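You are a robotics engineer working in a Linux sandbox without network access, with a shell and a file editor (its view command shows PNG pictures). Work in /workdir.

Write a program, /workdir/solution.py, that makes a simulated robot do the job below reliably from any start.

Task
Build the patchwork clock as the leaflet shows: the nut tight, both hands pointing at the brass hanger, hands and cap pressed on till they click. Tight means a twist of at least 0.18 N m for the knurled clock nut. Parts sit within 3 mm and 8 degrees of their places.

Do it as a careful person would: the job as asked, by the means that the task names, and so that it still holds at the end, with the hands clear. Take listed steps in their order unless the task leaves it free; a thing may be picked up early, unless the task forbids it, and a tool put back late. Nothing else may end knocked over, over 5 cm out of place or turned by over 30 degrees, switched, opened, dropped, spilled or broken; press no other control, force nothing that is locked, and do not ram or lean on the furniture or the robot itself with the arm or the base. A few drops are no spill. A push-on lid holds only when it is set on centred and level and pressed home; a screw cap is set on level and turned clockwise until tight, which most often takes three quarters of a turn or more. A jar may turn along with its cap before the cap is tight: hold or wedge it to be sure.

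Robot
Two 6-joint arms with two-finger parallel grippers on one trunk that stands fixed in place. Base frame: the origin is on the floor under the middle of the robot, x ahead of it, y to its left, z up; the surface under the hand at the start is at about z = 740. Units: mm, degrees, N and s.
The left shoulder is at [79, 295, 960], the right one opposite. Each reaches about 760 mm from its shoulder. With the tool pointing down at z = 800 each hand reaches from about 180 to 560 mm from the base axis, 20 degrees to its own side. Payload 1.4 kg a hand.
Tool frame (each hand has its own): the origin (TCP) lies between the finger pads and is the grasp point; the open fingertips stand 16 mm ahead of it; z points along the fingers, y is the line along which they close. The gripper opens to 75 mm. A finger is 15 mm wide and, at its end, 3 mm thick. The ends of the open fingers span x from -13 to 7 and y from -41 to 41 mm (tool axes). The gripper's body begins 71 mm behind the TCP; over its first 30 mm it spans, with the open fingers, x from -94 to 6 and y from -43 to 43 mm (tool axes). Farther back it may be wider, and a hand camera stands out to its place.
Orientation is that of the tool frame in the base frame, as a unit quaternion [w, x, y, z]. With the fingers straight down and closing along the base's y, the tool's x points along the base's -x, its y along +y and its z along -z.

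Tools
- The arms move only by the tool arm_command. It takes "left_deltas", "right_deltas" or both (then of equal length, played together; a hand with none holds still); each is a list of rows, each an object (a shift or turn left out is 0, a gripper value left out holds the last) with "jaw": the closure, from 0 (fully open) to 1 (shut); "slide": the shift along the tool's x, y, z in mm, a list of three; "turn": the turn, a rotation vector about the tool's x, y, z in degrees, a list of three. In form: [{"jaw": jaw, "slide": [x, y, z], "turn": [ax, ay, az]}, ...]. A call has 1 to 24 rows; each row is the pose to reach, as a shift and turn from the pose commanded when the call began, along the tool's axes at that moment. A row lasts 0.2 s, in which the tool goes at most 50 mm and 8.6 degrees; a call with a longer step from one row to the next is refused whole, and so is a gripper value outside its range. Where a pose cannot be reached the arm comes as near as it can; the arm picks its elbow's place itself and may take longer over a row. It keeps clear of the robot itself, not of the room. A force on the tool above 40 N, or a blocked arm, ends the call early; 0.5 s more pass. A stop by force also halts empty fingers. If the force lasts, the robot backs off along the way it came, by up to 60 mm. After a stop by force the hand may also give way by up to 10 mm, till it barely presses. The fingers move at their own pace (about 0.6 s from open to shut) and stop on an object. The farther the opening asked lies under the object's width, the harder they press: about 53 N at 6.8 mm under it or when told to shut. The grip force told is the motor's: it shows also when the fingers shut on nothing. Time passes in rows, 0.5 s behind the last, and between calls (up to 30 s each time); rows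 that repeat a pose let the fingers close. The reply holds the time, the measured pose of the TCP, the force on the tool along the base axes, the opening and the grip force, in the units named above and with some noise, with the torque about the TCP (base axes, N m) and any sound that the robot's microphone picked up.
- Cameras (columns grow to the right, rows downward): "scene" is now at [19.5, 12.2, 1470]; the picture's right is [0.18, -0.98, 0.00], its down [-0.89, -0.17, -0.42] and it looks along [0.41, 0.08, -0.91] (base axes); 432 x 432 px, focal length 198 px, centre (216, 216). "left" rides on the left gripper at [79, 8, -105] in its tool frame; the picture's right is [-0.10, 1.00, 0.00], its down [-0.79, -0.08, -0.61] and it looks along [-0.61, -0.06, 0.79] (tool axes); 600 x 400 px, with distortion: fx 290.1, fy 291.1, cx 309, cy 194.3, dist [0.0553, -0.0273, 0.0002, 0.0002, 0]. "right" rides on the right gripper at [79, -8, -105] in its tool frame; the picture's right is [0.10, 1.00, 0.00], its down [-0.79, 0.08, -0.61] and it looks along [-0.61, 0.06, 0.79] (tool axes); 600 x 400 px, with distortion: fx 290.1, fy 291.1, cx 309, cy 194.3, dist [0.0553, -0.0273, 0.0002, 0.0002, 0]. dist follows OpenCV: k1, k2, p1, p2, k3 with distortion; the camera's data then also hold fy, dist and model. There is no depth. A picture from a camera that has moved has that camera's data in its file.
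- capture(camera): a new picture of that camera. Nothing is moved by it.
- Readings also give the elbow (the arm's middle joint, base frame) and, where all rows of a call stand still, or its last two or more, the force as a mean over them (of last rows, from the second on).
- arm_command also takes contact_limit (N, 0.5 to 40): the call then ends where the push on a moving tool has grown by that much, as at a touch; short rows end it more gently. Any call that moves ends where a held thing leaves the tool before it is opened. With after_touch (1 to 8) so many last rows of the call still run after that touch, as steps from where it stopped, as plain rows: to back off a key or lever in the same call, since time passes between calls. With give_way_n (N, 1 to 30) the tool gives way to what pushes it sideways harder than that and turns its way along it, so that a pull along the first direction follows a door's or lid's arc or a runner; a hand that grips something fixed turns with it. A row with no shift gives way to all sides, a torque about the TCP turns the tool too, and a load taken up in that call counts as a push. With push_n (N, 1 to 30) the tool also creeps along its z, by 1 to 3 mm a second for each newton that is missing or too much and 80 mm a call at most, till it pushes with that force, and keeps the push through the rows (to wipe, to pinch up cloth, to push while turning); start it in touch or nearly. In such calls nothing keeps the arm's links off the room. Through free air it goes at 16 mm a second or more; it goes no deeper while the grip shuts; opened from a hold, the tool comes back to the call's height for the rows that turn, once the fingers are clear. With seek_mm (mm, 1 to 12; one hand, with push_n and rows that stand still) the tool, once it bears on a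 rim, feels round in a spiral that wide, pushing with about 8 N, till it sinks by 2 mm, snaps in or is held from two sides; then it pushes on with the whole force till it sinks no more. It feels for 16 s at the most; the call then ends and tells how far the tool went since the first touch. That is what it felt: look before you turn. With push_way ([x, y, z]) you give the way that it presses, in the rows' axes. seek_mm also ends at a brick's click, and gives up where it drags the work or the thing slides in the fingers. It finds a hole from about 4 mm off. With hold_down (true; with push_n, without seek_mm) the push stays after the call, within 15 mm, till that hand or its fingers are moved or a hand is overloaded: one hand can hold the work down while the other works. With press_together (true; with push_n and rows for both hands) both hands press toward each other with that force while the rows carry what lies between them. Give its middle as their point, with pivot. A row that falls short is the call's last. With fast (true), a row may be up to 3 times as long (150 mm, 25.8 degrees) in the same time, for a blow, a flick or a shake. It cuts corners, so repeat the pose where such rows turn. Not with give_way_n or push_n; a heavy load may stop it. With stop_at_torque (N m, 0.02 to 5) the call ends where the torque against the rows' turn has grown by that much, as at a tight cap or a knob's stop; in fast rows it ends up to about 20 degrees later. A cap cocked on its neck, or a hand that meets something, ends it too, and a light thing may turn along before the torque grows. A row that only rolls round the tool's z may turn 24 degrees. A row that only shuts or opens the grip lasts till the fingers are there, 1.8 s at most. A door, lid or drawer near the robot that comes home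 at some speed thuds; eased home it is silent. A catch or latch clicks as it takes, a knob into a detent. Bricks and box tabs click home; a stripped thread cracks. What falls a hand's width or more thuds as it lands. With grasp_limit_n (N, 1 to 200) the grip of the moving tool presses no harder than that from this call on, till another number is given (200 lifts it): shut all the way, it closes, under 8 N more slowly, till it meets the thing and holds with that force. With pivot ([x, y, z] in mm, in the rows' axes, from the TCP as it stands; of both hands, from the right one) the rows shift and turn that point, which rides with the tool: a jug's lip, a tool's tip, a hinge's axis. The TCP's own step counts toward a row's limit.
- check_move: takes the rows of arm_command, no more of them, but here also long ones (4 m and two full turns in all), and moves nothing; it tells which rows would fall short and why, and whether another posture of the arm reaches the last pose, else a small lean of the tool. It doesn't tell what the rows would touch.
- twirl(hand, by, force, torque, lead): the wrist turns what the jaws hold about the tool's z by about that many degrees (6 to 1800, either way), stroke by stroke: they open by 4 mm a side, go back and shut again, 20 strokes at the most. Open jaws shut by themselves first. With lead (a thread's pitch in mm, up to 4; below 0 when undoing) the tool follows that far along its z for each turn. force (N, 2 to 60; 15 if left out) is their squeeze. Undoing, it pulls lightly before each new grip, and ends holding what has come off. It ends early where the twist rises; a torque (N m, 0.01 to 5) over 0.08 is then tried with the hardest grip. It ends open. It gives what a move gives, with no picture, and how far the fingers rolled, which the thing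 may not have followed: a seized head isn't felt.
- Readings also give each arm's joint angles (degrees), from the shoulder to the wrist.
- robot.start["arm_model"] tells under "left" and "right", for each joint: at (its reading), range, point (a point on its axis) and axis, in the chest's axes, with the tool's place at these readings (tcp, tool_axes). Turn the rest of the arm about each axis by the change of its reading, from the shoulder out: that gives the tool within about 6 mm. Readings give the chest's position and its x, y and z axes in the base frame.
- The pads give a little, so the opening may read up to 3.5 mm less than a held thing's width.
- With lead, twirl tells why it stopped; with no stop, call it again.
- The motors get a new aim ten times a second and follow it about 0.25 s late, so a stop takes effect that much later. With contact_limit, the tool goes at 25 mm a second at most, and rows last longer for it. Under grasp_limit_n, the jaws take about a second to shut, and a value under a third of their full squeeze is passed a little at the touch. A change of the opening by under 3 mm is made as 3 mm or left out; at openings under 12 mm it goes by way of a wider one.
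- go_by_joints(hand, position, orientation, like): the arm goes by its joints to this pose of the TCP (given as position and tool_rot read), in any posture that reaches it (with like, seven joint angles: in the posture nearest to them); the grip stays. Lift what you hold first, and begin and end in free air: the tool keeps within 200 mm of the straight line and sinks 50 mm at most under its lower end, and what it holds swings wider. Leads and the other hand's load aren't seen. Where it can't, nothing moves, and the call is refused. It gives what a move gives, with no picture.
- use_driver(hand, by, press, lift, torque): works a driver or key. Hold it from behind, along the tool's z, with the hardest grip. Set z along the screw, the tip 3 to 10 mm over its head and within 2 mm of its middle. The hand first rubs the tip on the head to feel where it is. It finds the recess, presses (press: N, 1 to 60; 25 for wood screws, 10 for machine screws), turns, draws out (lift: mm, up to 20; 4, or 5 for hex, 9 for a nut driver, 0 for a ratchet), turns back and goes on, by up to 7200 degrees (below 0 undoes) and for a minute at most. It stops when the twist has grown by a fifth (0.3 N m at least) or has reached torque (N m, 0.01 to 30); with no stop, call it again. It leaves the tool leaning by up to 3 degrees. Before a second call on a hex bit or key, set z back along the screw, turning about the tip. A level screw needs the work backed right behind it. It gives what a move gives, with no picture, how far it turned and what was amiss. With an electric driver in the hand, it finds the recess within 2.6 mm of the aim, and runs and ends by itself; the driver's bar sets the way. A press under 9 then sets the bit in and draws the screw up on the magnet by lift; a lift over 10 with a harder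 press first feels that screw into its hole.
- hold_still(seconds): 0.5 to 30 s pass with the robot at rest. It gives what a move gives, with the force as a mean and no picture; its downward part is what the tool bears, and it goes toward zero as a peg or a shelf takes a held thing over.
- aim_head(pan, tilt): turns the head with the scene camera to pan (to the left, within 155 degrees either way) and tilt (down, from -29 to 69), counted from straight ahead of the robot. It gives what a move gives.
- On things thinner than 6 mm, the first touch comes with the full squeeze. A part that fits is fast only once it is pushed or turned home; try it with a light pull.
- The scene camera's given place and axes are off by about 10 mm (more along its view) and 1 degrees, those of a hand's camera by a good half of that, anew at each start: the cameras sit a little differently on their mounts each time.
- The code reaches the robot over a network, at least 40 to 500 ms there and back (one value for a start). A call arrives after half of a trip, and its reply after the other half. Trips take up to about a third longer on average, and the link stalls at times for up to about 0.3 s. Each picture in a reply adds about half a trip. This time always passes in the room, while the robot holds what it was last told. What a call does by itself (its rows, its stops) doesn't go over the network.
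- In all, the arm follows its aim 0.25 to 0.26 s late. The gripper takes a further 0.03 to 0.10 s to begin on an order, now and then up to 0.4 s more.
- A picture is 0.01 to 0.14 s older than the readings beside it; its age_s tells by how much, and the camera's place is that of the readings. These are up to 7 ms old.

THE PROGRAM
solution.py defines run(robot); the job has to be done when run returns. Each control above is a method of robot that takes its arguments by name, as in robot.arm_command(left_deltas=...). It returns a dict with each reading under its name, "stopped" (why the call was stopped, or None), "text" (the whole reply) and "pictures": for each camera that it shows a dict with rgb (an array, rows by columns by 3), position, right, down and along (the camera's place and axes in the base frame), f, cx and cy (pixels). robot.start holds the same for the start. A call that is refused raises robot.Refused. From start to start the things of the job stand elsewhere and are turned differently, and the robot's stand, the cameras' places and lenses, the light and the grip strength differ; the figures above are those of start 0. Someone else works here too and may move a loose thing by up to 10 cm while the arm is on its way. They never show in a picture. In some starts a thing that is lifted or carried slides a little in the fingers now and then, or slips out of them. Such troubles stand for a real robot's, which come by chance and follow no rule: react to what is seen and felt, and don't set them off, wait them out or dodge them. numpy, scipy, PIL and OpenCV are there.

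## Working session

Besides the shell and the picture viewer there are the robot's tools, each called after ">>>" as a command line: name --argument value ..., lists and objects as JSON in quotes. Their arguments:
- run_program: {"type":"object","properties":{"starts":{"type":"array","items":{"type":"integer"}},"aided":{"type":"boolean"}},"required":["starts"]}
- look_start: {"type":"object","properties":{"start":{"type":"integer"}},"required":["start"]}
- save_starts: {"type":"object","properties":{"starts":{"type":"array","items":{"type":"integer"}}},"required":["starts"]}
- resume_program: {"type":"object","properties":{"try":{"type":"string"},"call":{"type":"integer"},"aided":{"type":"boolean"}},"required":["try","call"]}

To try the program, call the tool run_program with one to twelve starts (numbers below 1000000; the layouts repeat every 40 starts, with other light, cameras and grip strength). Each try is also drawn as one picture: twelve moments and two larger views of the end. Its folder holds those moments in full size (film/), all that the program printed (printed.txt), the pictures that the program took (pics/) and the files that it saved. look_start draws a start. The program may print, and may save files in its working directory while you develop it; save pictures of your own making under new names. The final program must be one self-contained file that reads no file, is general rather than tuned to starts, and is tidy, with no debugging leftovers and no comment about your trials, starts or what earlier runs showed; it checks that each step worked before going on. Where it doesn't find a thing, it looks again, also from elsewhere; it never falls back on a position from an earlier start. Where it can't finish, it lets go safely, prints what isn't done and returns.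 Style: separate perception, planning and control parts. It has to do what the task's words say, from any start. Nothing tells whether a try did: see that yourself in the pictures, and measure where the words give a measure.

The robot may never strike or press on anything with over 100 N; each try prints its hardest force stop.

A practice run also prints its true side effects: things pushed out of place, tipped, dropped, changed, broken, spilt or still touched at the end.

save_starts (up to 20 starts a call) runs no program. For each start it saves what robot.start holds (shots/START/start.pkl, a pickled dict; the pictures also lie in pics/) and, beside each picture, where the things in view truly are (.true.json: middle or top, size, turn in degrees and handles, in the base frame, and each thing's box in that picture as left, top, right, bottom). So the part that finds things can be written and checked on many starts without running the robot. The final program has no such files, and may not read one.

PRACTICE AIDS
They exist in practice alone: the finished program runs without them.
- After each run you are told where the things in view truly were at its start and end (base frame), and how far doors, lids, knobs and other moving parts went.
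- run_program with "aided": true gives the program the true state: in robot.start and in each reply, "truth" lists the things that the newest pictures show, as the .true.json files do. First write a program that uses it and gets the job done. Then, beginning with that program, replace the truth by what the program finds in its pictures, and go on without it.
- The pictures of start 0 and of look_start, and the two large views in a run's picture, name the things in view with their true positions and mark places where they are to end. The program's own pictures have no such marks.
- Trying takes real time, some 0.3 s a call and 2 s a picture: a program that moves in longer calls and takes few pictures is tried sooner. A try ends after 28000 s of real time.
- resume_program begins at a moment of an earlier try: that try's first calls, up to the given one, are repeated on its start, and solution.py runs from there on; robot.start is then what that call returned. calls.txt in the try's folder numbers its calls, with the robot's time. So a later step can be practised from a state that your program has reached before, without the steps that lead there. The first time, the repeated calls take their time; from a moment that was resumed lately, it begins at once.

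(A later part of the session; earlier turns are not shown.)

View /workdir/tmp/a.png

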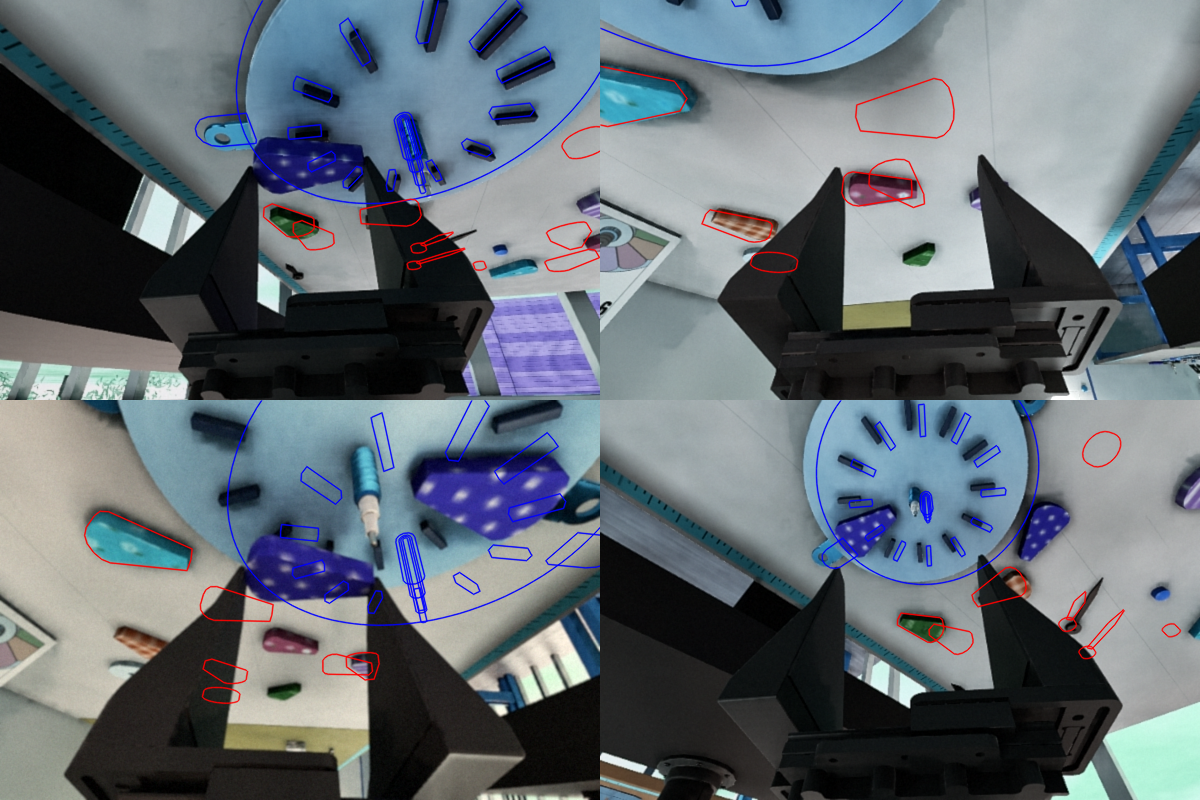

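```bash
cd /workdir && wc -l src/*.py && cat src/a_geometry.py src/b_shapes.py
```

```text
   194 src/a_geometry.py
   115 src/b_shapes.py
   582 src/c_perception.py
   472 src/d_planning.py
   259 src/e_control.py
   604 src/f_task.py
  2226 total
import itertools

import cv2
import numpy as np
from scipy.optimize import least_squares

# ======================================================================== geometry

UP = np.array([0.0, 0.0, 1.0])
TOOL_DOWN = np.diag([-1.0, 1.0, -1.0])


def rot_x(deg):
    c, s = np.cos(np.radians(deg)), np.sin(np.radians(deg))
    return np.array([[1, 0, 0], [0, c, -s], [0, s, c]])


def rot_y(deg):
    c, s = np.cos(np.radians(deg)), np.sin(np.radians(deg))
    return np.array([[c, 0, s], [0, 1, 0], [-s, 0, c]])


def rot_z(deg):
    c, s = np.cos(np.radians(deg)), np.sin(np.radians(deg))
    return np.array([[c, -s, 0], [s, c, 0], [0, 0, 1]])


def from_rotvec(deg):
    return cv2.Rodrigues(np.radians(np.asarray(deg, float)))[0]


def to_rotvec(R):
    axis = np.array([R[2, 1] - R[1, 2], R[0, 2] - R[2, 0], R[1, 0] - R[0, 1]]) / 2
    sine, cosine = np.linalg.norm(axis), (np.trace(R) - 1) / 2
    if sine < 1e-4 and cosine < 0:
        return np.degrees(cv2.Rodrigues(R)[0].ravel())
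    return axis * np.degrees(np.arctan2(sine, cosine)) / max(sine, 1e-12)


def from_quaternion(quat):
    w, *v = np.asarray(quat, float) / np.linalg.norm(quat)
    K = np.array([[0, -v[2], v[1]], [v[2], 0, -v[0]], [-v[1], v[0], 0]])
    return np.eye(3) + 2 * w * K + 2 * K @ K


def to_quaternion(R):
    turn = np.radians(to_rotvec(R))
    angle = np.linalg.norm(turn)
    return [float(np.cos(angle / 2)), *map(float, turn * np.sin(angle / 2) / max(angle, 1e-12))]


def nearest_rotation(M):
    u, _, v = np.linalg.svd(M)
    return u @ v


def wrap(deg):
    return (deg + 180.0) % 360.0 - 180.0


def bearing(v):
    return float(np.degrees(np.arctan2(v[1], v[0])))


def flat_distance(a, b):
    return float(np.hypot(a[0] - b[0], a[1] - b[1]))


class Pose:
    """A rigid frame: origin p (mm) and axes R (columns) in its parent frame."""

    def __init__(self, p=(0, 0, 0), R=None):
        self.p = np.array(p, float)
        self.R = np.eye(3) if R is None else R

    def __matmul__(self, other):
        return Pose(self.p + self.R @ other.p, self.R @ other.R)

    def __call__(self, points):
        return np.asarray(points, float) @ self.R.T + self.p

    def inverse(self):
        return Pose(-self.R.T @ self.p, self.R.T)

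    def shifted(self, offset):
        return Pose(self.p + offset, self.R)

    def raised(self, height):
        return self.shifted(UP * height)

    def nudged(self, step):
        """Shifted by step[:3] and turned about its own origin by step[3:], in the parent's axes."""
        return Pose(self.p + step[:3], from_rotvec(step[3:]) @ self.R)

    def step_to(self, other):
        return np.r_[other.p - self.p, to_rotvec(other.R @ self.R.T)]

    @property
    def yaw(self):
        return bearing(self.R[:, 0])

    @property
    def tilt(self):
        return float(np.degrees(np.arccos(np.clip(self.R[2, 2], -1, 1))))


def level_pose(p, yaw):
    return Pose(p, rot_z(yaw))


class Kinematics:
    """Closed-form kinematics of one arm. Joints: base, shoulder, elbow, wrist pitch, wrist yaw, roll."""

    SHOULDER_OUT = 20.0
    UPPER_ARM = 264.0
    FOREARM = np.array([245.0, 0.0, 60.0])
    WRIST = 74.0
    HAND = np.array([166.3, 0.0, -44.0])
    FLANGE_TO_TOOL = np.array([[0.0, 0, 1], [0, 1, 0], [-1, 0, 0]])

    def __init__(self, side):
        self.sign = 1 if side == "right" else -1
        self.base = np.array([60.0, -300.0 * self.sign, 960.0])
        self.low = np.array([-148.0, -88, -58, -88, -88, -118])    # the elbow is kept from straightening
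        self.high = np.array([148.0, 118, 85, 88, 88, 118])
        self.offsets = np.zeros(6)      # true joint angles less the readings

    def joints_from_reading(self, angles):
        s = self.sign
        return np.array([s * angles[0], angles[1], angles[3] - 90, angles[4], s * (90 - angles[5]), s * angles[6]])

    def reading_from_joints(self, q):
        s = self.sign
        return [float(v) for v in (s * q[0], q[1], 0, q[2] + 90, q[3], 90 - s * q[4], s * q[5])]

    def chain(self, q):
        """The tool's pose, and a point and the direction of each joint's axis."""
        R1 = rot_z(q[0])
        R2 = R1 @ rot_y(q[1])
        R3 = R2 @ rot_y(q[2])
        R4 = R3 @ rot_y(q[3])
        R5 = R4 @ rot_z(q[4])
        R6 = R5 @ rot_x(q[5])
        shoulder = self.base + R1[:, 0] * self.SHOULDER_OUT
        elbow = shoulder + R2[:, 2] * self.UPPER_ARM
        pitch = elbow + R3 @ self.FOREARM
        wrist = pitch + R4[:, 0] * self.WRIST
        points = np.array([self.base, shoulder, elbow, pitch, wrist, wrist])
        axes = np.array([UP, R1[:, 1], R1[:, 1], R1[:, 1], R4[:, 2], R5[:, 0]])
        return Pose(wrist + R6 @ self.HAND, R6 @ self.FLANGE_TO_TOOL), points, axes

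    def forward(self, q):
        return self.chain(q)[0]

    def jacobian(self, q, point=None):
        """Shift of a point on the tool (mm) and turn of the tool (degrees) for each degree of each joint."""
        tool, points, axes = self.chain(q)
        point = tool.p if point is None else point
        return np.vstack([np.cross(axes, point - points).T * np.pi / 180, axes.T])

    def inverse(self, tool):
        """The joints for a pose, whatever their ranges; the arm is stretched out toward a pose beyond its reach."""
        flange = tool.R @ self.FLANGE_TO_TOOL.T
        wrist = tool.p - flange @ self.HAND - self.base
        q1 = bearing(wrist)
        M = rot_z(-q1) @ flange
        pitch = np.arctan2(-M[2, 0], M[0, 0])
        x = np.hypot(wrist[0], wrist[1]) - self.SHOULDER_OUT - self.WRIST * np.cos(pitch)
        z = wrist[2] + self.WRIST * np.sin(pitch)
        a, b = self.UPPER_ARM, np.hypot(*self.FOREARM[::2])
        span = min(max(np.hypot(x, z), 40), a + b - 0.1)
        q2 = np.arctan2(x, z) - np.arccos((a * a + span * span - b * b) / (2 * a * span))
        q3 = np.pi - np.arccos((a * a + b * b - span * span) / (2 * a * b)) - np.arctan2(*self.FOREARM[::2])
        q5, q6 = np.arcsin(min(max(M[1, 0], -1), 1)), np.arctan2(-M[1, 2], M[1, 1])
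        return np.r_[q1, np.degrees([q2, q3, pitch - q2 - q3, q5, q6])]

    def margin(self, q):
        """Degrees left to the nearest end of a joint's range."""
        return float(min((q - self.offsets - self.low).min(), (self.high + self.offsets - q).min()))

    def nearest(self, tool, point):
        """Joints for a pose; where it is out of reach, the tool leans so that the point on it keeps its place."""
        q, low, high = self.inverse(tool), self.low + self.offsets + 3, self.high + self.offsets - 3
        if self.margin(q) >= 3:
            return q
        q, weight = np.clip(q, low, high), np.array([1, 1, 1, 0.15, 0.15, 0.15])
        for _ in range(15):
            now = self.forward(q)
            error = np.r_[tool(point) - now(point), to_rotvec(tool.R @ now.R.T)] * weight
            J = self.jacobian(q, now(point)) * weight[:, None]
            pull = J.T @ error
            J[:, ((q <= low) & (pull < 0)) | ((q >= high) & (pull > 0))] = 0
            q = np.clip(q + np.clip(np.linalg.solve(J.T @ J + 0.01 * np.eye(6), J.T @ error), -8, 8), low, high)
        return q


# ======================================================================== the kit and the gripper


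def prism(outline, bottom, top):
    outline = np.asarray(outline, float)
    return np.vstack([np.c_[outline, np.full(len(outline), float(z))] for z in (bottom, top)])


def mirrored(half):
    return list(half) + [(x, -y) for x, y in reversed(half) if y]


def circle(radius, corners=24):
    a = np.arange(corners) * 2 * np.pi / corners
    return radius * np.c_[np.cos(a), np.sin(a)]


def cylinder(radius, bottom, top, corners=24):
    return prism(circle(radius, corners), bottom, top)


class Kind:
    """A sort of part, as convex solids. Its frame lies in its underside, x toward a wide end or a point."""

    def __init__(self, name, colour, solids, hole=0.0, count=1):
        self.name, self.colour, self.solids, self.hole, self.count = name, colour, solids, hole, count
        points = np.vstack(solids)
        self.height = float(points[:, 2].max())
        self.radius = float(np.hypot(points[:, 0], points[:, 1]).max())
        self.is_petal, self.is_hand = name.endswith("petal"), name.endswith("hand")
        self.is_round = not (self.is_petal or self.is_hand)
        self.depth_spread = 1.5 if self.is_petal else 0.1       # only a large outline tells how far away it is
        self.middle = np.array([0.35 * self.radius if self.is_hand else 4.0 * self.is_petal, 0, self.height / 2])

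    def overturned(self, pose):
        """The pose with the same outline and the other side up."""
        return pose @ Pose(UP * (10.5 if self.is_petal else self.height), rot_x(180))

    def at(self, pose):
        return [pose(solid) for solid in self.solids]


PETAL_OUTLINE = np.array(mirrored([(-29.45, 5.8), (18.7, 18.65), (23.4, 16.9), (27.2, 11.7), (29.45, 3.8)]))
PETAL_BODY = np.vstack([prism(PETAL_OUTLINE, 0, 10.5), prism(0.4 * PETAL_OUTLINE, 11.5, 12)])
PETAL_COLOURS = ("red", "yellow", "green", "blue", "purple", "pink")
PETALS = [Kind(colour + " petal", colour, [PETAL_BODY], count=2) for colour in PETAL_COLOURS]
HUB = cylinder(9.0, 0, 6.2)
MEDALLION = Kind("medallion", "cream", [cylinder(28.0, 0, 8, 36)], hole=5.3)
NUT = Kind("nut", "brass", [cylinder(12.6, 0, 8)], hole=5.2)
HOUR_HAND = Kind("hour hand", "black", [HUB, prism(mirrored([(7, 3.05), (35, 6), (50, 0)]), 0.6, 2)], hole=3.55)
MINUTE_HAND = Kind("minute hand", "black", [HUB, prism(mirrored([(7, 3.0), (53.3, 4), (76, 0)]), 0.6, 2)], hole=2.55)
CAP = Kind("cap", "orange", [np.vstack([cylinder(7.3, 0, 8), cylinder(3.6, 9.2, 9.5, 12)])], hole=1.5)
FASTENERS = [NUT, HOUR_HAND, MINUTE_HAND, CAP]
KINDS = [*PETALS, MEDALLION, *FASTENERS]            # in the leaflet's order

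# The plate's frame lies in its face, at the shaft, with x toward the hanger.
TABLE_HEIGHT = 740.0
FACE_HEIGHT = TABLE_HEIGHT + 23.5
PLATE_RADIUS = 94.0
PLATE_DISC = np.vstack([cylinder(PLATE_RADIUS, -6.8, -0.9, 96), cylinder(PLATE_RADIUS - 0.9, -7.7, 0, 96)])
HANGER = prism(mirrored([(90, 11), (113, 11), (118.5, 9.5), (122.5, 5.5), (124, 0)]), -5.5, -2.5)
RIB_HEIGHT = 5.4
RIBS = [prism(mirrored([(47.45, 2), (66.8, 2)]), 0, RIB_HEIGHT) @ rot_z(-30 * hour).T for hour in range(12)]
PETAL_SEATS = [level_pose(rot_z(-30 * hour)[:, 0] * 53.5, -30 * hour) for hour in range(12)]
SHAFT_STEPS = [(1.2, 50.5), (2.25, 45.0), (3.25, 36.0), (4.9, 26.5)]        # the radius and the top of each
SHAFT = [cylinder(radius, 0, top, 12) for radius, top in SHAFT_STEPS]
SHAFT_HEIGHT = SHAFT_STEPS[0][1]
SEATS = {kind: PETAL_SEATS[hour::6] for hour, kind in enumerate(PETALS)}
SEATS.update({kind: [Pose([0, 0, height])] for kind, height in (
    (MEDALLION, 12.0), (NUT, 20.0), (HOUR_HAND, 29.0), (MINUTE_HAND, 38.0), (CAP, 45.0))})

# One finger in tool axes, y counted from its pad: the edges that the hand camera sees, and its bulk.
FINGER_EDGES = np.array([[5.64, 17.05, -34.5], [5.61, 12.05, -22.5], [5.45, 7.67, -11.6], [5.44, 2.73, 15.86],
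                         [4.54, 0.34, 16.03], [-5.62, 0.28, 15.94], [-18.41, 0.25, 1.66], [-28.4, 0.92, -9.5],
                         [-49.51, 2.18, -34.5]])
FINGER_SOLIDS = [np.array([[5.5, 0, 16], [5.5, 2.8, 16], [-5.6, 0, 16], [-5.6, 2.8, 16],
                           [5.5, 0, -11.6], [5.5, 7.7, -11.6], [-30, 0, -11.6], [-30, 7.7, -11.6]]),
                 np.array([[5.5, 0, -11.6], [5.5, 7.7, -11.6], [-30, 0, -11.6], [-30, 7.7, -11.6],
                           [6, 0, -72], [6, 34, -62], [6, 34, -72], [-82, 0, -72], [-82, 24, -72]])]
PAD_OUTLINE = np.array([[5.5, 0, -11.6], [5.5, 0, 16], [-5.6, 0, 16], [-30, 0, -11.6]])
PALM = prism(mirrored([(-94, 48), (10, 48)]), -100, -63)
CAMERA_BODY = np.array([[x, y, z] for y in (-30, 30) for x, z in ((62, -118), (96, -92), (110, -110), (76, -136))])
# What the robot keeps apart: points of the hand, each with its least distance to the platform and to the arm's foot.
HAND_SPHERES = np.array([[x, side * y, z, platform, foot] for side in (-1, 1) for x, y, z, platform, foot in (
    (95, 12, -122, 15, 62), (-6, 34, 0, 25, 64), (-1, 53, -54, 19, 81), (-85, 50, -59, 22, 84), (-42, 16, -65, 57, 116))])
KEEP_OUT_MIDDLE, KEEP_OUT_HALF_SIZE = np.array([0, 0, 823.5]), np.array([157, 427, 30.5])
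PLATFORM_CORNER = np.array([168.0, 420.0, 793.5])          # of the black platform on which the arms stand
FINGERTIP = np.array([0.0, 0.0, 16.0])
FULL_OPENING = 75.0


def finger_points(points, opening):
    """The given points of a finger, for both fingers, in tool axes."""
    return [(points + [0, opening / 2, 0]) * [1, side, 1] for side in (-1, 1)]


def gripper_solids(opening):
    return [PALM] + [solid for piece in FINGER_SOLIDS for solid in finger_points(piece, opening)]


def filled(solid, steps):
    """Points on the straight lines between all corners of a convex solid."""
    a, b = np.triu_indices(len(solid), 1)
    points = np.linspace(solid[a], solid[b], steps).reshape(-1, 3)
    return np.unique(np.round(points / 1.5), axis=0) * 1.5


FINGER_CLOUD = np.vstack([FINGER_SOLIDS[0], filled(FINGER_SOLIDS[0], 7), filled(FINGER_SOLIDS[1], 7)])
BODY_CLOUD = np.vstack([filled(PALM, 5), filled(CAMERA_BODY, 4)])


def gripper_cloud(opening):
    return np.vstack([BODY_CLOUD, *finger_points(FINGER_CLOUD, opening)])
```

```bash
cd /workdir && cat src/f_task.py | head -520
```

```text
# ======================================================================== the job


class Hold:
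    """A part in the fingers: its pose on the tool, and how surely its height there is known."""

    def __init__(self, arm, part, grip, pose, height_spread):
        self.arm, self.part, self.kind, self.grip = arm, part, part.kind, grip
        self.pose = self.expected = pose
        self.height_spread, self.width, self.agreement = height_spread, arm.opening, 0.0

    @property
    def is_empty(self):
        return self.arm.opening < 0.55 * self.width

    @property
    def where(self):
        return self.arm.tool @ self.pose

    def tool_for(self, pose):
        return pose @ self.pose.inverse()

    def fit(self, view, start, spread, reaches):
        start = view.tool @ start
        closing, up = view.tool.R[:, 1], start.R[:, 2]
        axes = nearest_rotation(np.column_stack([np.cross(closing, up), closing, up]))
        return fit_part(view, self.kind, start, spread, (), reaches, axes)

    def measure(self, view):
        """Refits the part in the fingers, allowing for its having slid."""
        spin = 0.1 if self.kind.is_round else 4
        fit = self.fit(view, self.expected, [1.5, 0.6, self.height_spread, 0.7, 1.5, spin], (4, 3, 2))
        if fit.agreement < max(0.8 * self.agreement, 0.5):
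            starts = [Pose([x, 0, z]) @ self.pose for x in (-5, 0, 5) for z in (0, 5)]
            slid = max((self.fit(view, start, [4, 0.6, 3, 2, 8, 2 * spin], (9, 5, 3, 2)) for start in starts),
                       key=lambda f: f.agreement)
            if slid.agreement > fit.agreement + 0.1:
                fit, self.expected, self.height_spread = slid, view.tool.inverse() @ slid.pose, 1.5
        if fit.agreement < 0.35:
            raise Trouble(f"the {self.kind.name} does not show in the fingers")
        self.pose, self.agreement = view.tool.inverse() @ fit.pose, max(fit.agreement, 0.9 * self.agreement)


class Builder:
    """Builds the clock step by step, checking each step in the hand cameras' pictures."""

    NUT_PRESS = 14.0                    # N; pressed down so hard, the plate stays put until the nut is tight
    STROKES = 24                        # the most that are made in search of a seat's mouth

    def __init__(self, robot):
        self.arms = [Arm(robot, side) for side in ("left", "right")]
        self.scene = Scene()
        self.hold = None
        self.haven = None               # where the held part can be put back
        self.last_seen = None           # where to begin looking for a part that has gone missing

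    # ---------------------------------------------------------------- moving about

    def travel(self, arm, tool, opening=None):
        load = [filled(self.hold.pose(s), 3) for s in self.hold.kind.solids] if self.hold else []
        if not arm.in_step:
            arm.get_in_step()
        jaw = None if opening is None else 1 - opening / FULL_OPENING
        arm.follow(air_path(self.scene, arm, tool, load), jaw=jaw)

    def park(self, arm):
        home = Pose([250, -380 * arm.kin.sign, 930], TOOL_DOWN)
        if np.linalg.norm(arm.tool.p - home.p) > 25:
            self.travel(arm, home, FULL_OPENING)

    def use(self, arm):
        for other in self.arms:
            if other is not arm:
                self.park(other)

    # ---------------------------------------------------------------- finding things

    def look_at(self, arm, target, distance):
        poses = view_poses(self.scene, arm, np.array(target, float), distance, 860)
        if not poses:
            return None
        self.use(arm)
        self.travel(arm, poses[0][0], FULL_OPENING)
        return arm.look()

    def sweep(self, arm, shift=0.0):
        """Pictures of this arm's half of the table."""
        targets = [(x, 420) for x in (220, 350, 490, 660)] + [(x, 120) for x in (660, 490, 350, 220)]
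        views = [self.look_at(arm, [x + shift, -arm.kin.sign * (y + shift), TABLE_HEIGHT], max(340, x - 200))
                 for x, y in targets]
        return [view for view in views if view]

    def take_stock(self):
        """Looks over the table, calibrates both arms on the plate and lists the parts."""
        scene, views = self.scene, {}
        for arm in self.arms:
            views[arm] = self.sweep(arm)
            arm.white = np.median([table_colour(view.raw) for view in views[arm]], axis=0)
            arm.mount = fit_fingers(views[arm][:3], arm.mount)
            views[arm] = [View(v.picture, v.reading, v.tool, arm.mount, v.opening, arm.white) for v in views[arm]]
        for _ in range(3):
            if self.calibrate(views):
                break
            views = {arm: self.sweep(arm, 45) for arm in self.arms}
        else:
            raise Trouble("the plate is nowhere to be seen")
        self.list_parts([view for arm in self.arms for view in views[arm]], KINDS)
        scene.spread = np.float32([part.pose.p[:2] for part in scene.loose] + list(scene.plate(PLATE_DISC)[:, :2]))

    def calibrate(self, views):
        """Finds the plate in each arm's pictures and adds more of it; tells whether these agree on the arms' errors."""
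        scene, sightings = self.scene, []
        found = [find_plate(view, [450, 0], 320) for arm in self.arms for view in views[arm]]
        if not any(found):
            return False
        scene.plate = max(filter(None, found), key=lambda fit: fit.points).pose
        for arm in self.arms[::-1]:
            self.use(arm)
            poses = [pose for distance in (260, 330, 420, 500)
                     for pose in view_poses(scene, arm, scene.level_plate.p, distance, 870)[:25]]
            for tool in varied(poses, 6, lambda tool, q: q * [2, 1, 1, 1, 1.5, 0.5]):
                self.travel(arm, tool)
                views[arm].append(arm.look())
            for view in views[arm]:
                fit = find_plate(view, scene.plate.p, 130)
                if fit and fit.agreement > 0.6 and fit.visible > 0.5:
                    hours = round(wrap(scene.plate.yaw - fit.pose.yaw) / 30)
                    fit.pose = fit.pose @ level_pose([0, 0, 0], 30 * hours)
                    sightings.append((arm, view, fit))
        offsets, plate, sightings = calibrate(self.arms, sightings)
        if any(sum(arm is seen_by for seen_by, _, _ in sightings) < 4 for arm in self.arms):
            return False
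        hanger = sum(hanger_votes(view, fit.pose) for _, view, fit in sightings).argmax()
        scene.plate = plate @ Pose(R=PETAL_SEATS[hanger].R)
        for arm, found in zip(self.arms, offsets):
            arm.kin.offsets = found
            for view in views[arm]:
                view.place(arm.kin.forward(view.reading + found), arm.mount)
        return True

    def list_parts(self, views, kinds):
        """Adds the likeliest sightings of these kinds to the loose parts, as many as are missing."""
        scene = self.scene
        for kind, pose in gather_sightings(views, kinds, scene.level_plate, scene.plate_solids()):
            if scene.missing(kind) and all(flat_distance(pose.p, part.pose.p) > 20 for part in scene.loose):
                scene.loose.append(Part(kind, pose))

    def look_around(self, target, count=3):
        """Pictures of a place from several sides."""
        for arm in sorted(self.arms, key=lambda arm: flat_distance(arm.kin.base, target)):
            poses = [pose for distance in (270, 340, 430)
                     for pose in view_poses(self.scene, arm, target, distance, 860)[:30]]
            if len(poses) > 3:
                self.use(arm)
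                views = []
                for tool in varied(poses, count, lambda tool, q: tool.R @ SIGHT_LINE):
                    self.travel(arm, tool, FULL_OPENING)
                    views.append(arm.look())
                return views
        return []

    def inspect(self, kind, place):
        """Looks closely around a place for missing parts of a kind, however they lie."""
        scene, views = self.scene, self.look_around(place)
        for pose in find_strays(views, kind, scene.alike(kind))[:scene.missing(kind)]:
            pose = right_side_up(views, kind, pose, UP if self.last_seen is None else self.last_seen.R[:, 2])
            if pose.tilt < 20 and pose(kind.middle)[2] < TABLE_HEIGHT + kind.height / 2 + 3.5:
                pose = level_pose([*pose.p[:2], TABLE_HEIGHT], pose.yaw)
            seats = [seat for seat in scene.free_seats(kind) if kind.is_petal
                     and np.linalg.norm(scene.plate(seat.p) - pose.p) < 7 and self.shows_seated(views, kind, seat)]
            if seats:
                scene.built.append((kind, seats[0]))
            else:
                scene.loose.append(Part(kind, pose))
        self.list_parts(views, [kind])

    def search(self, kind):
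        """Finds the missing parts of a kind: where something was last lost, on the plate, or anywhere else."""
        scene = self.scene
        for place in (self.last_seen, scene.level_plate):
            if scene.missing(kind) and place is not None:
                self.inspect(kind, np.array([*place.p[:2], TABLE_HEIGHT + 15]))
        self.last_seen = None
        for shift, arm in itertools.product((0, 45), self.arms):
            if scene.missing(kind):
                views = self.sweep(arm, shift)
                self.list_parts(views, [kind])
                for pose in find_strays(views, kind, scene.alike(kind))[:3]:
                    if scene.missing(kind):
                        self.inspect(kind, pose.p)
        if not any(part.kind is kind for part in scene.loose) and scene.free_seats(kind):
            raise Trouble(f"the {kind.name} is nowhere to be seen")

    def review_plate(self):
        """Finds the plate anew and strikes off the petals that no longer sit on it."""
        scene = self.scene
        for _ in range(2):
            views = self.look_around(scene.level_plate.p)
            fits = [find_plate(view, scene.plate.p, 130, scene.built) for view in views]
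            if not any(fits):
                continue
            before, scene.plate = scene.plate, max(filter(None, fits), key=lambda fit: fit.points).pose
            if flat_distance(before.p, scene.plate.p) < 30:
                scene.built = [(kind, seat) for kind, seat in scene.built
                               if not kind.is_petal or self.shows_seated(views, kind, seat)]
                return
        raise Trouble("the plate is nowhere to be seen")

    def shows_seated(self, views, kind, seat):
        for view in views:
            fit = fit_plate(view, self.scene.level_plate, [5, 5, 4, 0.5, 0.5, 1.5], self.scene.built, (), (12, 6, 3, 2))
            if fit.agreement > 0.5 and self.is_seated(view, fit.pose, kind, seat):
                return True
        return False

    def sight_part(self, arm, part):
        """Finds a part from the pose in which the arm hovers over it."""
        view, known = arm.look(), part.pose
        self.last_seen = known
        if part.on_table:
            fits = find_parts(view, part.kind, TABLE_HEIGHT, lambda p: flat_distance(p, known.p) < 130)
            fits = [fit for fit in fits if all(flat_distance(fit.pose.p, other.pose.p) > 20
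                                               for other in self.scene.loose if other is not part)]
        else:
            fits = [fit_part(view, part.kind, known, [6, 6, 2, 5, 5, 6], (), (10, 6, 3, 2))]
            fits = [fit for fit in fits if fit.agreement > 0.35]
        if not fits:
            self.scene.loose.remove(part)
            raise Moved(f"the {part.kind.name} is no longer there")
        pose = min(fits, key=lambda fit: flat_distance(fit.pose.p, known.p)).pose
        if not part.on_table:
            part.pose, change = pose, known.step_to(pose)
            if np.linalg.norm(change[:3]) > 8 or np.linalg.norm(change[3:]) > 10:
                raise Moved(f"the {part.kind.name} has moved")
            return pose
        part.pose = level_pose([*pose.p[:2], TABLE_HEIGHT], known.yaw if part.kind.is_round else pose.yaw)
        if shows_slot(view, part.kind, part.kind.overturned(pose)) > 0.5:
            part.pose = part.kind.overturned(part.pose)
            raise Moved(f"the {part.kind.name} lies upside down")
        if flat_distance(pose.p, known.p) > 15 or abs(wrap(part.pose.yaw - known.yaw)) > 8:
            raise Moved(f"the {part.kind.name} has moved")
        return Pose(pose.p, part.pose.R)

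    def sight_plate(self, view, near=False):
        """Refits the plate as this arm sees it now."""
        scene = self.scene
        others = self.hold.kind.at(view.tool @ self.hold.pose) if self.hold else []
        fits = []
        if near:
            fits.append(fit_plate(view, scene.plate, [2, 2, 1.5, 0.3, 0.3, 0.5], scene.built, others, (5, 3, 2)))
        if not fits or fits[0].agreement < 0.7:
            fits.append(fit_plate(view, scene.level_plate, [5, 5, 4, 0.5, 0.5, 1.5], scene.built, others, (12, 6, 3, 2)))
        fit = max(fits, key=lambda fit: fit.agreement)
        if fit.agreement < 0.5 or fit.points < 40:
            raise Trouble("the plate is not where it was")
        scene.plate = fit.pose

    def observe(self, near=True):
        """One picture for both the held part and the plate."""
        view = self.hold.arm.look()
        self.hold.measure(view)
        self.sight_plate(view, near)
        return view

    # ---------------------------------------------------------------- taking up and setting down

    def straddle(self, arm, kind, pose, on_part, tips):
        """Lands the open fingertips on the table, centred on a small part, and gives that part's pose."""
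        for _ in range(3):
            goal = (pose @ on_part).raised(-tips)(FINGERTIP)
            arm.poise(FINGERTIP, goal, (1.0, 5.0), 0.7)
            arm.sink(FINGERTIP, goal[2] - 4)
            view = arm.look()
            table = arm.tool(np.vstack(finger_points(PAD_OUTLINE, arm.opening)))[:, 2].min()
            start = Pose(view.on_plane(view.project(pose.p), table)[0], pose.R)
            fit = fit_part(view, kind, start, [2, 2, 0.1, 0.3, 0.3, 0.1 if kind.is_round else 2], (), (5, 3, 2))
            pose = fit.pose if fit.agreement > 0.45 else start
            miss = arm.tool.inverse()((pose @ on_part).raised(-tips)(FINGERTIP))
            if abs(miss[0]) < 1.2:
                break
        return pose

    def pick(self, part, stance):
        arm, grip, kind = stance.arm, stance.grip, part.kind
        on_part = part.pose.inverse() @ stance.tool
        self.use(arm)
        self.travel(arm, stance.hover, grip.opening)
        pose = self.sight_part(arm, part)
        tool = pose @ on_part
        away = UP - tool.R[:, 1] * tool.R[2, 1]
        rise = np.vstack(kind.at(pose))[:, 2].max() + 6 - tool(PAD_OUTLINE)[:, 2].min()
        arm.line(tool.shifted(away * max(rise, kind.height + 4)), 7)
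        fit = fit_part(arm.look(), kind, pose, [3, 3, kind.depth_spread, 0.3, 0.3, 0.1 if kind.is_round else 3], (), (8, 4, 2))
        if fit.visible > 0.5:
            if fit.agreement < (0.45 if part.on_table else 0.25):
                raise Moved(f"the {kind.name} has moved")
            pose = fit.pose
        tool = pose @ on_part
        arm.line(tool.shifted(6 * away), 3)
        self.scene.loose.remove(part)
        by_touch = part.on_table and not kind.is_petal
        if by_touch:
            pose = self.straddle(arm, kind, pose, on_part, grip.tips)
        else:
            arm.poise(FINGERTIP, tool(FINGERTIP), (-1.0, 1.0), 1.0)
        arm.squeeze(20 if kind.is_petal or kind is MEDALLION else 200)
        if not grip.span - (5 if grip.exact else 22) < arm.opening < grip.span + (2 if grip.exact else 12):
            raise Trouble(f"the fingers missed the {kind.name}")
        held = arm.tool.inverse() @ pose
        held.p[1] = on_part.inverse().p[1]
        self.hold = Hold(arm, part, grip, held, 0.25 if by_touch else 1.0)
        if fit.visible > 0.8 and part.on_table:
            self.hold.measure(arm.look())
            self.hold.expected = self.hold.pose
        arm.rise(24, 1)

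    def release(self, gap=8.0):
        hold, self.hold = self.hold, None
        self.last_seen = hold.where
        hold.arm.relax()
        hold.arm.open(hold.width + gap)
        hold.arm.rise(HOVER)

    def set_down(self, pose, blindly=False):
        """Puts the held part on the table. Unless it was seen to sit well in the fingers, it must be found anew."""
        hold, arm = self.hold, self.hold.arm
        self.travel(arm, hold.tool_for(pose.raised(24)))
        if not blindly:
            hold.measure(arm.look())
        arm.line(hold.tool_for(pose.raised(5 if blindly else 3)))
        arm.sink(hold.pose.p, pose.p[2] - 5)
        if not blindly:
            self.scene.loose.append(Part(hold.kind, level_pose([*hold.where.p[:2], TABLE_HEIGHT], hold.where.yaw)))
        self.release(12)

    # ---------------------------------------------------------------- fitting parts

    def enter(self, mouth, point, clearance, span):
        """Rests the held part on the rim of a mouth and slides it to and fro, until a point of it sinks in."""
        hold, arm, scene = self.hold, self.hold.arm, self.scene
        search, pull, start, end = Search(clearance), 1.2, None, None
        tip, rim = hold.pose(point), scene.plate(mouth(point))[2]

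        def offset():
            return scene.plate.inverse()(hold.where(point)) - mouth(point)

        arm.sink(tip, rim - 4)
        for _ in range(self.STROKES):
            if offset()[2] > -2.8:
                self.observe()
            here = offset()
            if here[2] > -1.4:
                rim = arm.tool(tip)[2] - here[2]
            elif arm.tool(tip)[2] < rim - 1.1:
                return
            if start is not None and max(start[2], here[2]) < 1.5:
                search.rule_out(start, here)
                shortfall = (end - here)[:2] @ (end - start)[:2] / flat_distance(end, start)
                pull = np.clip(pull + 0.15 * shortfall, 0.4, 2.6)
            handy = scene.plate.R.T @ np.cross(UP, hold.where(point) - arm.kin.base)
            start, end = here, search.next_stroke(here, handy / np.linalg.norm(handy), span)
            if here[2] > 1.5 and flat_distance(here, (0, 0)) > 1:
                end = np.zeros(3)
            arm.drag(hold.pose(point), scene.plate.R[:, :2] @ (end - start)[:2], pull)
        raise Trouble(f"the {hold.kind.name} does not go in")

    def fit_petal(self, seat, stance):
        hold, arm, scene = self.hold, self.hold.arm, self.scene
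        held_seat = scene.level_plate.inverse() @ stance.pose
        slot = np.array([-6.8 if held_seat.tilt > 1 else 3.7, 0, 0])
        mouth = held_seat.raised(RIB_HEIGHT - held_seat(slot)[2])
        neighbours = [other for _, other in scene.built if flat_distance(other.p, seat.p) < 30]
        aside = sum((seat.p - other.p) / 20 + 2.5 * seat.R[:, 0] for other in neighbours)
        self.travel(arm, hold.tool_for((scene.plate @ mouth.shifted(aside)).raised(18)))
        self.observe(near=False)
        arm.line(hold.tool_for(scene.plate @ mouth.shifted(aside).raised(2.5)), 4)
        self.enter(mouth, slot, 0.4, 2.0)
        arm.sink(hold.pose(slot), scene.plate(seat(slot))[2] - 3)
        self.release(6)
        view = arm.look()
        scene.built.append((hold.kind, seat))
        self.sight_plate(view, near=True)
        if not self.is_seated(view, scene.plate, hold.kind, seat):
            raise Trouble(f"the {hold.kind.name} does not seem to sit on its rib")

    def thread_on(self, stance):
        """Brings the held part over the shaft and down over each of the steps that its hole fits."""
        hold, arm, scene = self.hold, self.hold.arm, self.scene
        turn, middle = scene.level_plate.R.T @ stance.pose.R, np.zeros(3)
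        self.travel(arm, hold.tool_for(scene.plate @ Pose(UP * (SHAFT_HEIGHT + 17), turn)))
        self.observe(near=False)
        for height in (9, 3):
            arm.line(hold.tool_for(scene.plate @ Pose(UP * (SHAFT_HEIGHT + height), turn)), 3, free=height > 5)
            self.observe()
        steps = [(hold.kind.hole - radius, top) for radius, top in SHAFT_STEPS if radius < hold.kind.hole]
        self.lower_to(next(top for clearance, top in steps if clearance < 1.8) + 1.5)
        for clearance, top in steps:
            if self.height_held() > top + 4:
                self.lower_to(top + 1.5)
            if self.height_held() > top - 1:
                self.enter(Pose(UP * top, turn), middle, max(clearance, 0.35), 1.8)

    def lower_to(self, height):
        """Takes the held part slowly down along the shaft."""
        hold = self.hold
        hold.arm.line(hold.arm.tool.shifted(self.scene.plate(UP * height) - hold.where.p), 1.6, free=False)

    def fit_on_shaft(self, seat, stance):
        hold, arm, scene, kind = self.hold, self.hold.arm, self.scene, self.hold.kind
        self.thread_on(stance)
        if kind is MEDALLION:
            self.lower_to(seat.p[2] - 3)
            if self.height_held() > seat.p[2] + 3:
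                raise Trouble("the medallion does not go down to the petals")
        elif kind is NUT:
            arm.twist(hold.pose.p, -40, 8)
        elif self.push_till_click(arm, hold.pose.p):
            scene.fast.add(kind)
        scene.built.append((kind, seat))
        self.release()

    def push_till_click(self, arm, point):
        """Presses a point of the tool down harder and harder; tells whether something clicked."""
        arm.sounds = ""
        for force in (6, 11, 16, 21, 26, 31):
            arm.press(point, -force * UP)
            if "click" in arm.sounds:
                return True
        return False

    def press_on(self, kind):
        """Presses a part that sits on the shaft home with both fingertips."""
        raise Trouble("not written")

    def grip_nut(self, stance):
        """Centres the open fingers on the nut on the shaft and shuts them; gives the nut's middle on the tool."""
        arm, scene = stance.arm, self.scene
        self.sight_plate(arm.look(), near=True)
        middle = stance.grip.tool.inverse().p
        arm.poise(middle, scene.plate(UP * (SEATS[NUT][0].p[2] + 2.5)), (-1.2, 1.2), 1.0)
        arm.squeeze(200)
        if abs(arm.opening - 2 * NUT.radius + 1.5) > 3:
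            raise Trouble("the fingers missed the nut")
        return middle

    def tighten(self):
        """Turns the nut stroke by stroke, pressing the plate onto the table, until it takes the plate along."""
        scene = self.scene
        stance, stroke = plan_strokes(scene, self.arms)
        arm, start = stance.arm, scene.level_plate.inverse() @ stance.tool
        self.use(arm)
        self.travel(arm, (scene.plate @ start).raised(HOVER), 40)
        self.sight_plate(arm.look())
        arm.line((scene.plate @ start).raised(2), 4)
        for _ in range(3000 // stroke):
            middle, first = self.grip_nut(stance), arm.tool
            arm.press(middle, -self.NUT_PRESS * UP)
            try:
                arm.twist(middle, -stroke, self.NUT_PRESS, stop_at_torque=0.2)
            except Stopped:
                arm.get_in_step()
                if self.experiment(arm, middle):
                    break
            arm.relax()
            arm.open(40)
            back = (bearing(first.R[:, 1]) - bearing(arm.tool.R[:, 1]) + 60) % 360 - 60
            arm.twist(middle, back, shift=scene.plate(start(middle)) + UP - arm.tool(middle))
        else:
            raise Trouble("the nut does not go tight")
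        arm.relax()
        arm.open(40)
        arm.rise(HOVER)
        scene.fast.add(NUT)

    def slide_plate(self, place):
        """Takes the plate by its middle and slides it over the table."""
        scene = self.scene
        stances = plan_slide(scene, self.arms, place)
        if stances is None:
            raise Trouble("the plate is out of reach")
        arm, grip = stances[0].arm, stances[0].grip
        on_plate = scene.level_plate.inverse() @ stances[0].tool
        self.use(arm)
        self.travel(arm, stances[0].tool.raised(HOVER + 8), min(grip.span + 26, FULL_OPENING))
        self.sight_plate(arm.look())
        arm.line((scene.plate @ on_plate).raised(3), 4)
        self.sight_plate(arm.look(), near=True)
        arm.poise(FINGERTIP, (scene.plate @ on_plate)(FINGERTIP), (0.0, 3.5), 1.2)
        arm.squeeze(30)
        if abs(arm.opening - grip.span + 1) > 3:
            raise Trouble("the fingers missed the middle of the plate")
        held, shift = arm.tool.inverse() @ scene.plate, (place - scene.plate.p) * [1, 1, 0]
        arm.line(arm.tool.shifted(shift), 4, free=False)
        scene.plate, scene.reserved = arm.tool @ held, []
        arm.relax()
        arm.open(grip.span + 18)
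        arm.rise(HOVER + 8)
        self.sight_plate(arm.look())

    def height_held(self):
        return (self.scene.plate.inverse() @ self.hold.where).p[2]

    def is_seated(self, view, plate, kind, seat):
        pose = plate @ seat
        nearer = [solid for other, place in self.scene.built for solid in other.at(plate @ place)
                  if np.linalg.norm(plate(place.p) - view.camera.p) < np.linalg.norm(pose.p - view.camera.p) - 1]
        fit = fit_part(view, kind, pose, [1.5, 1.5, 3, 4, 4, 3], nearer, (8, 4, 2))
        off = pose.inverse() @ fit.pose
        return fit.agreement > 0.5 and np.linalg.norm(off.p) < 2.2 and off.tilt < 4

    def plan(self, kind, seats):
        """The best next carry that the robot's own body is not in the way of."""
        scene = self.scene
        while True:
            plan = plan_carry(scene, self.arms, [part for part in scene.loose if part.kind is kind], seats)
            if plan is None:
                raise Trouble(f"the {kind.name} is out of reach")
            self.use(plan.start.arm)
```

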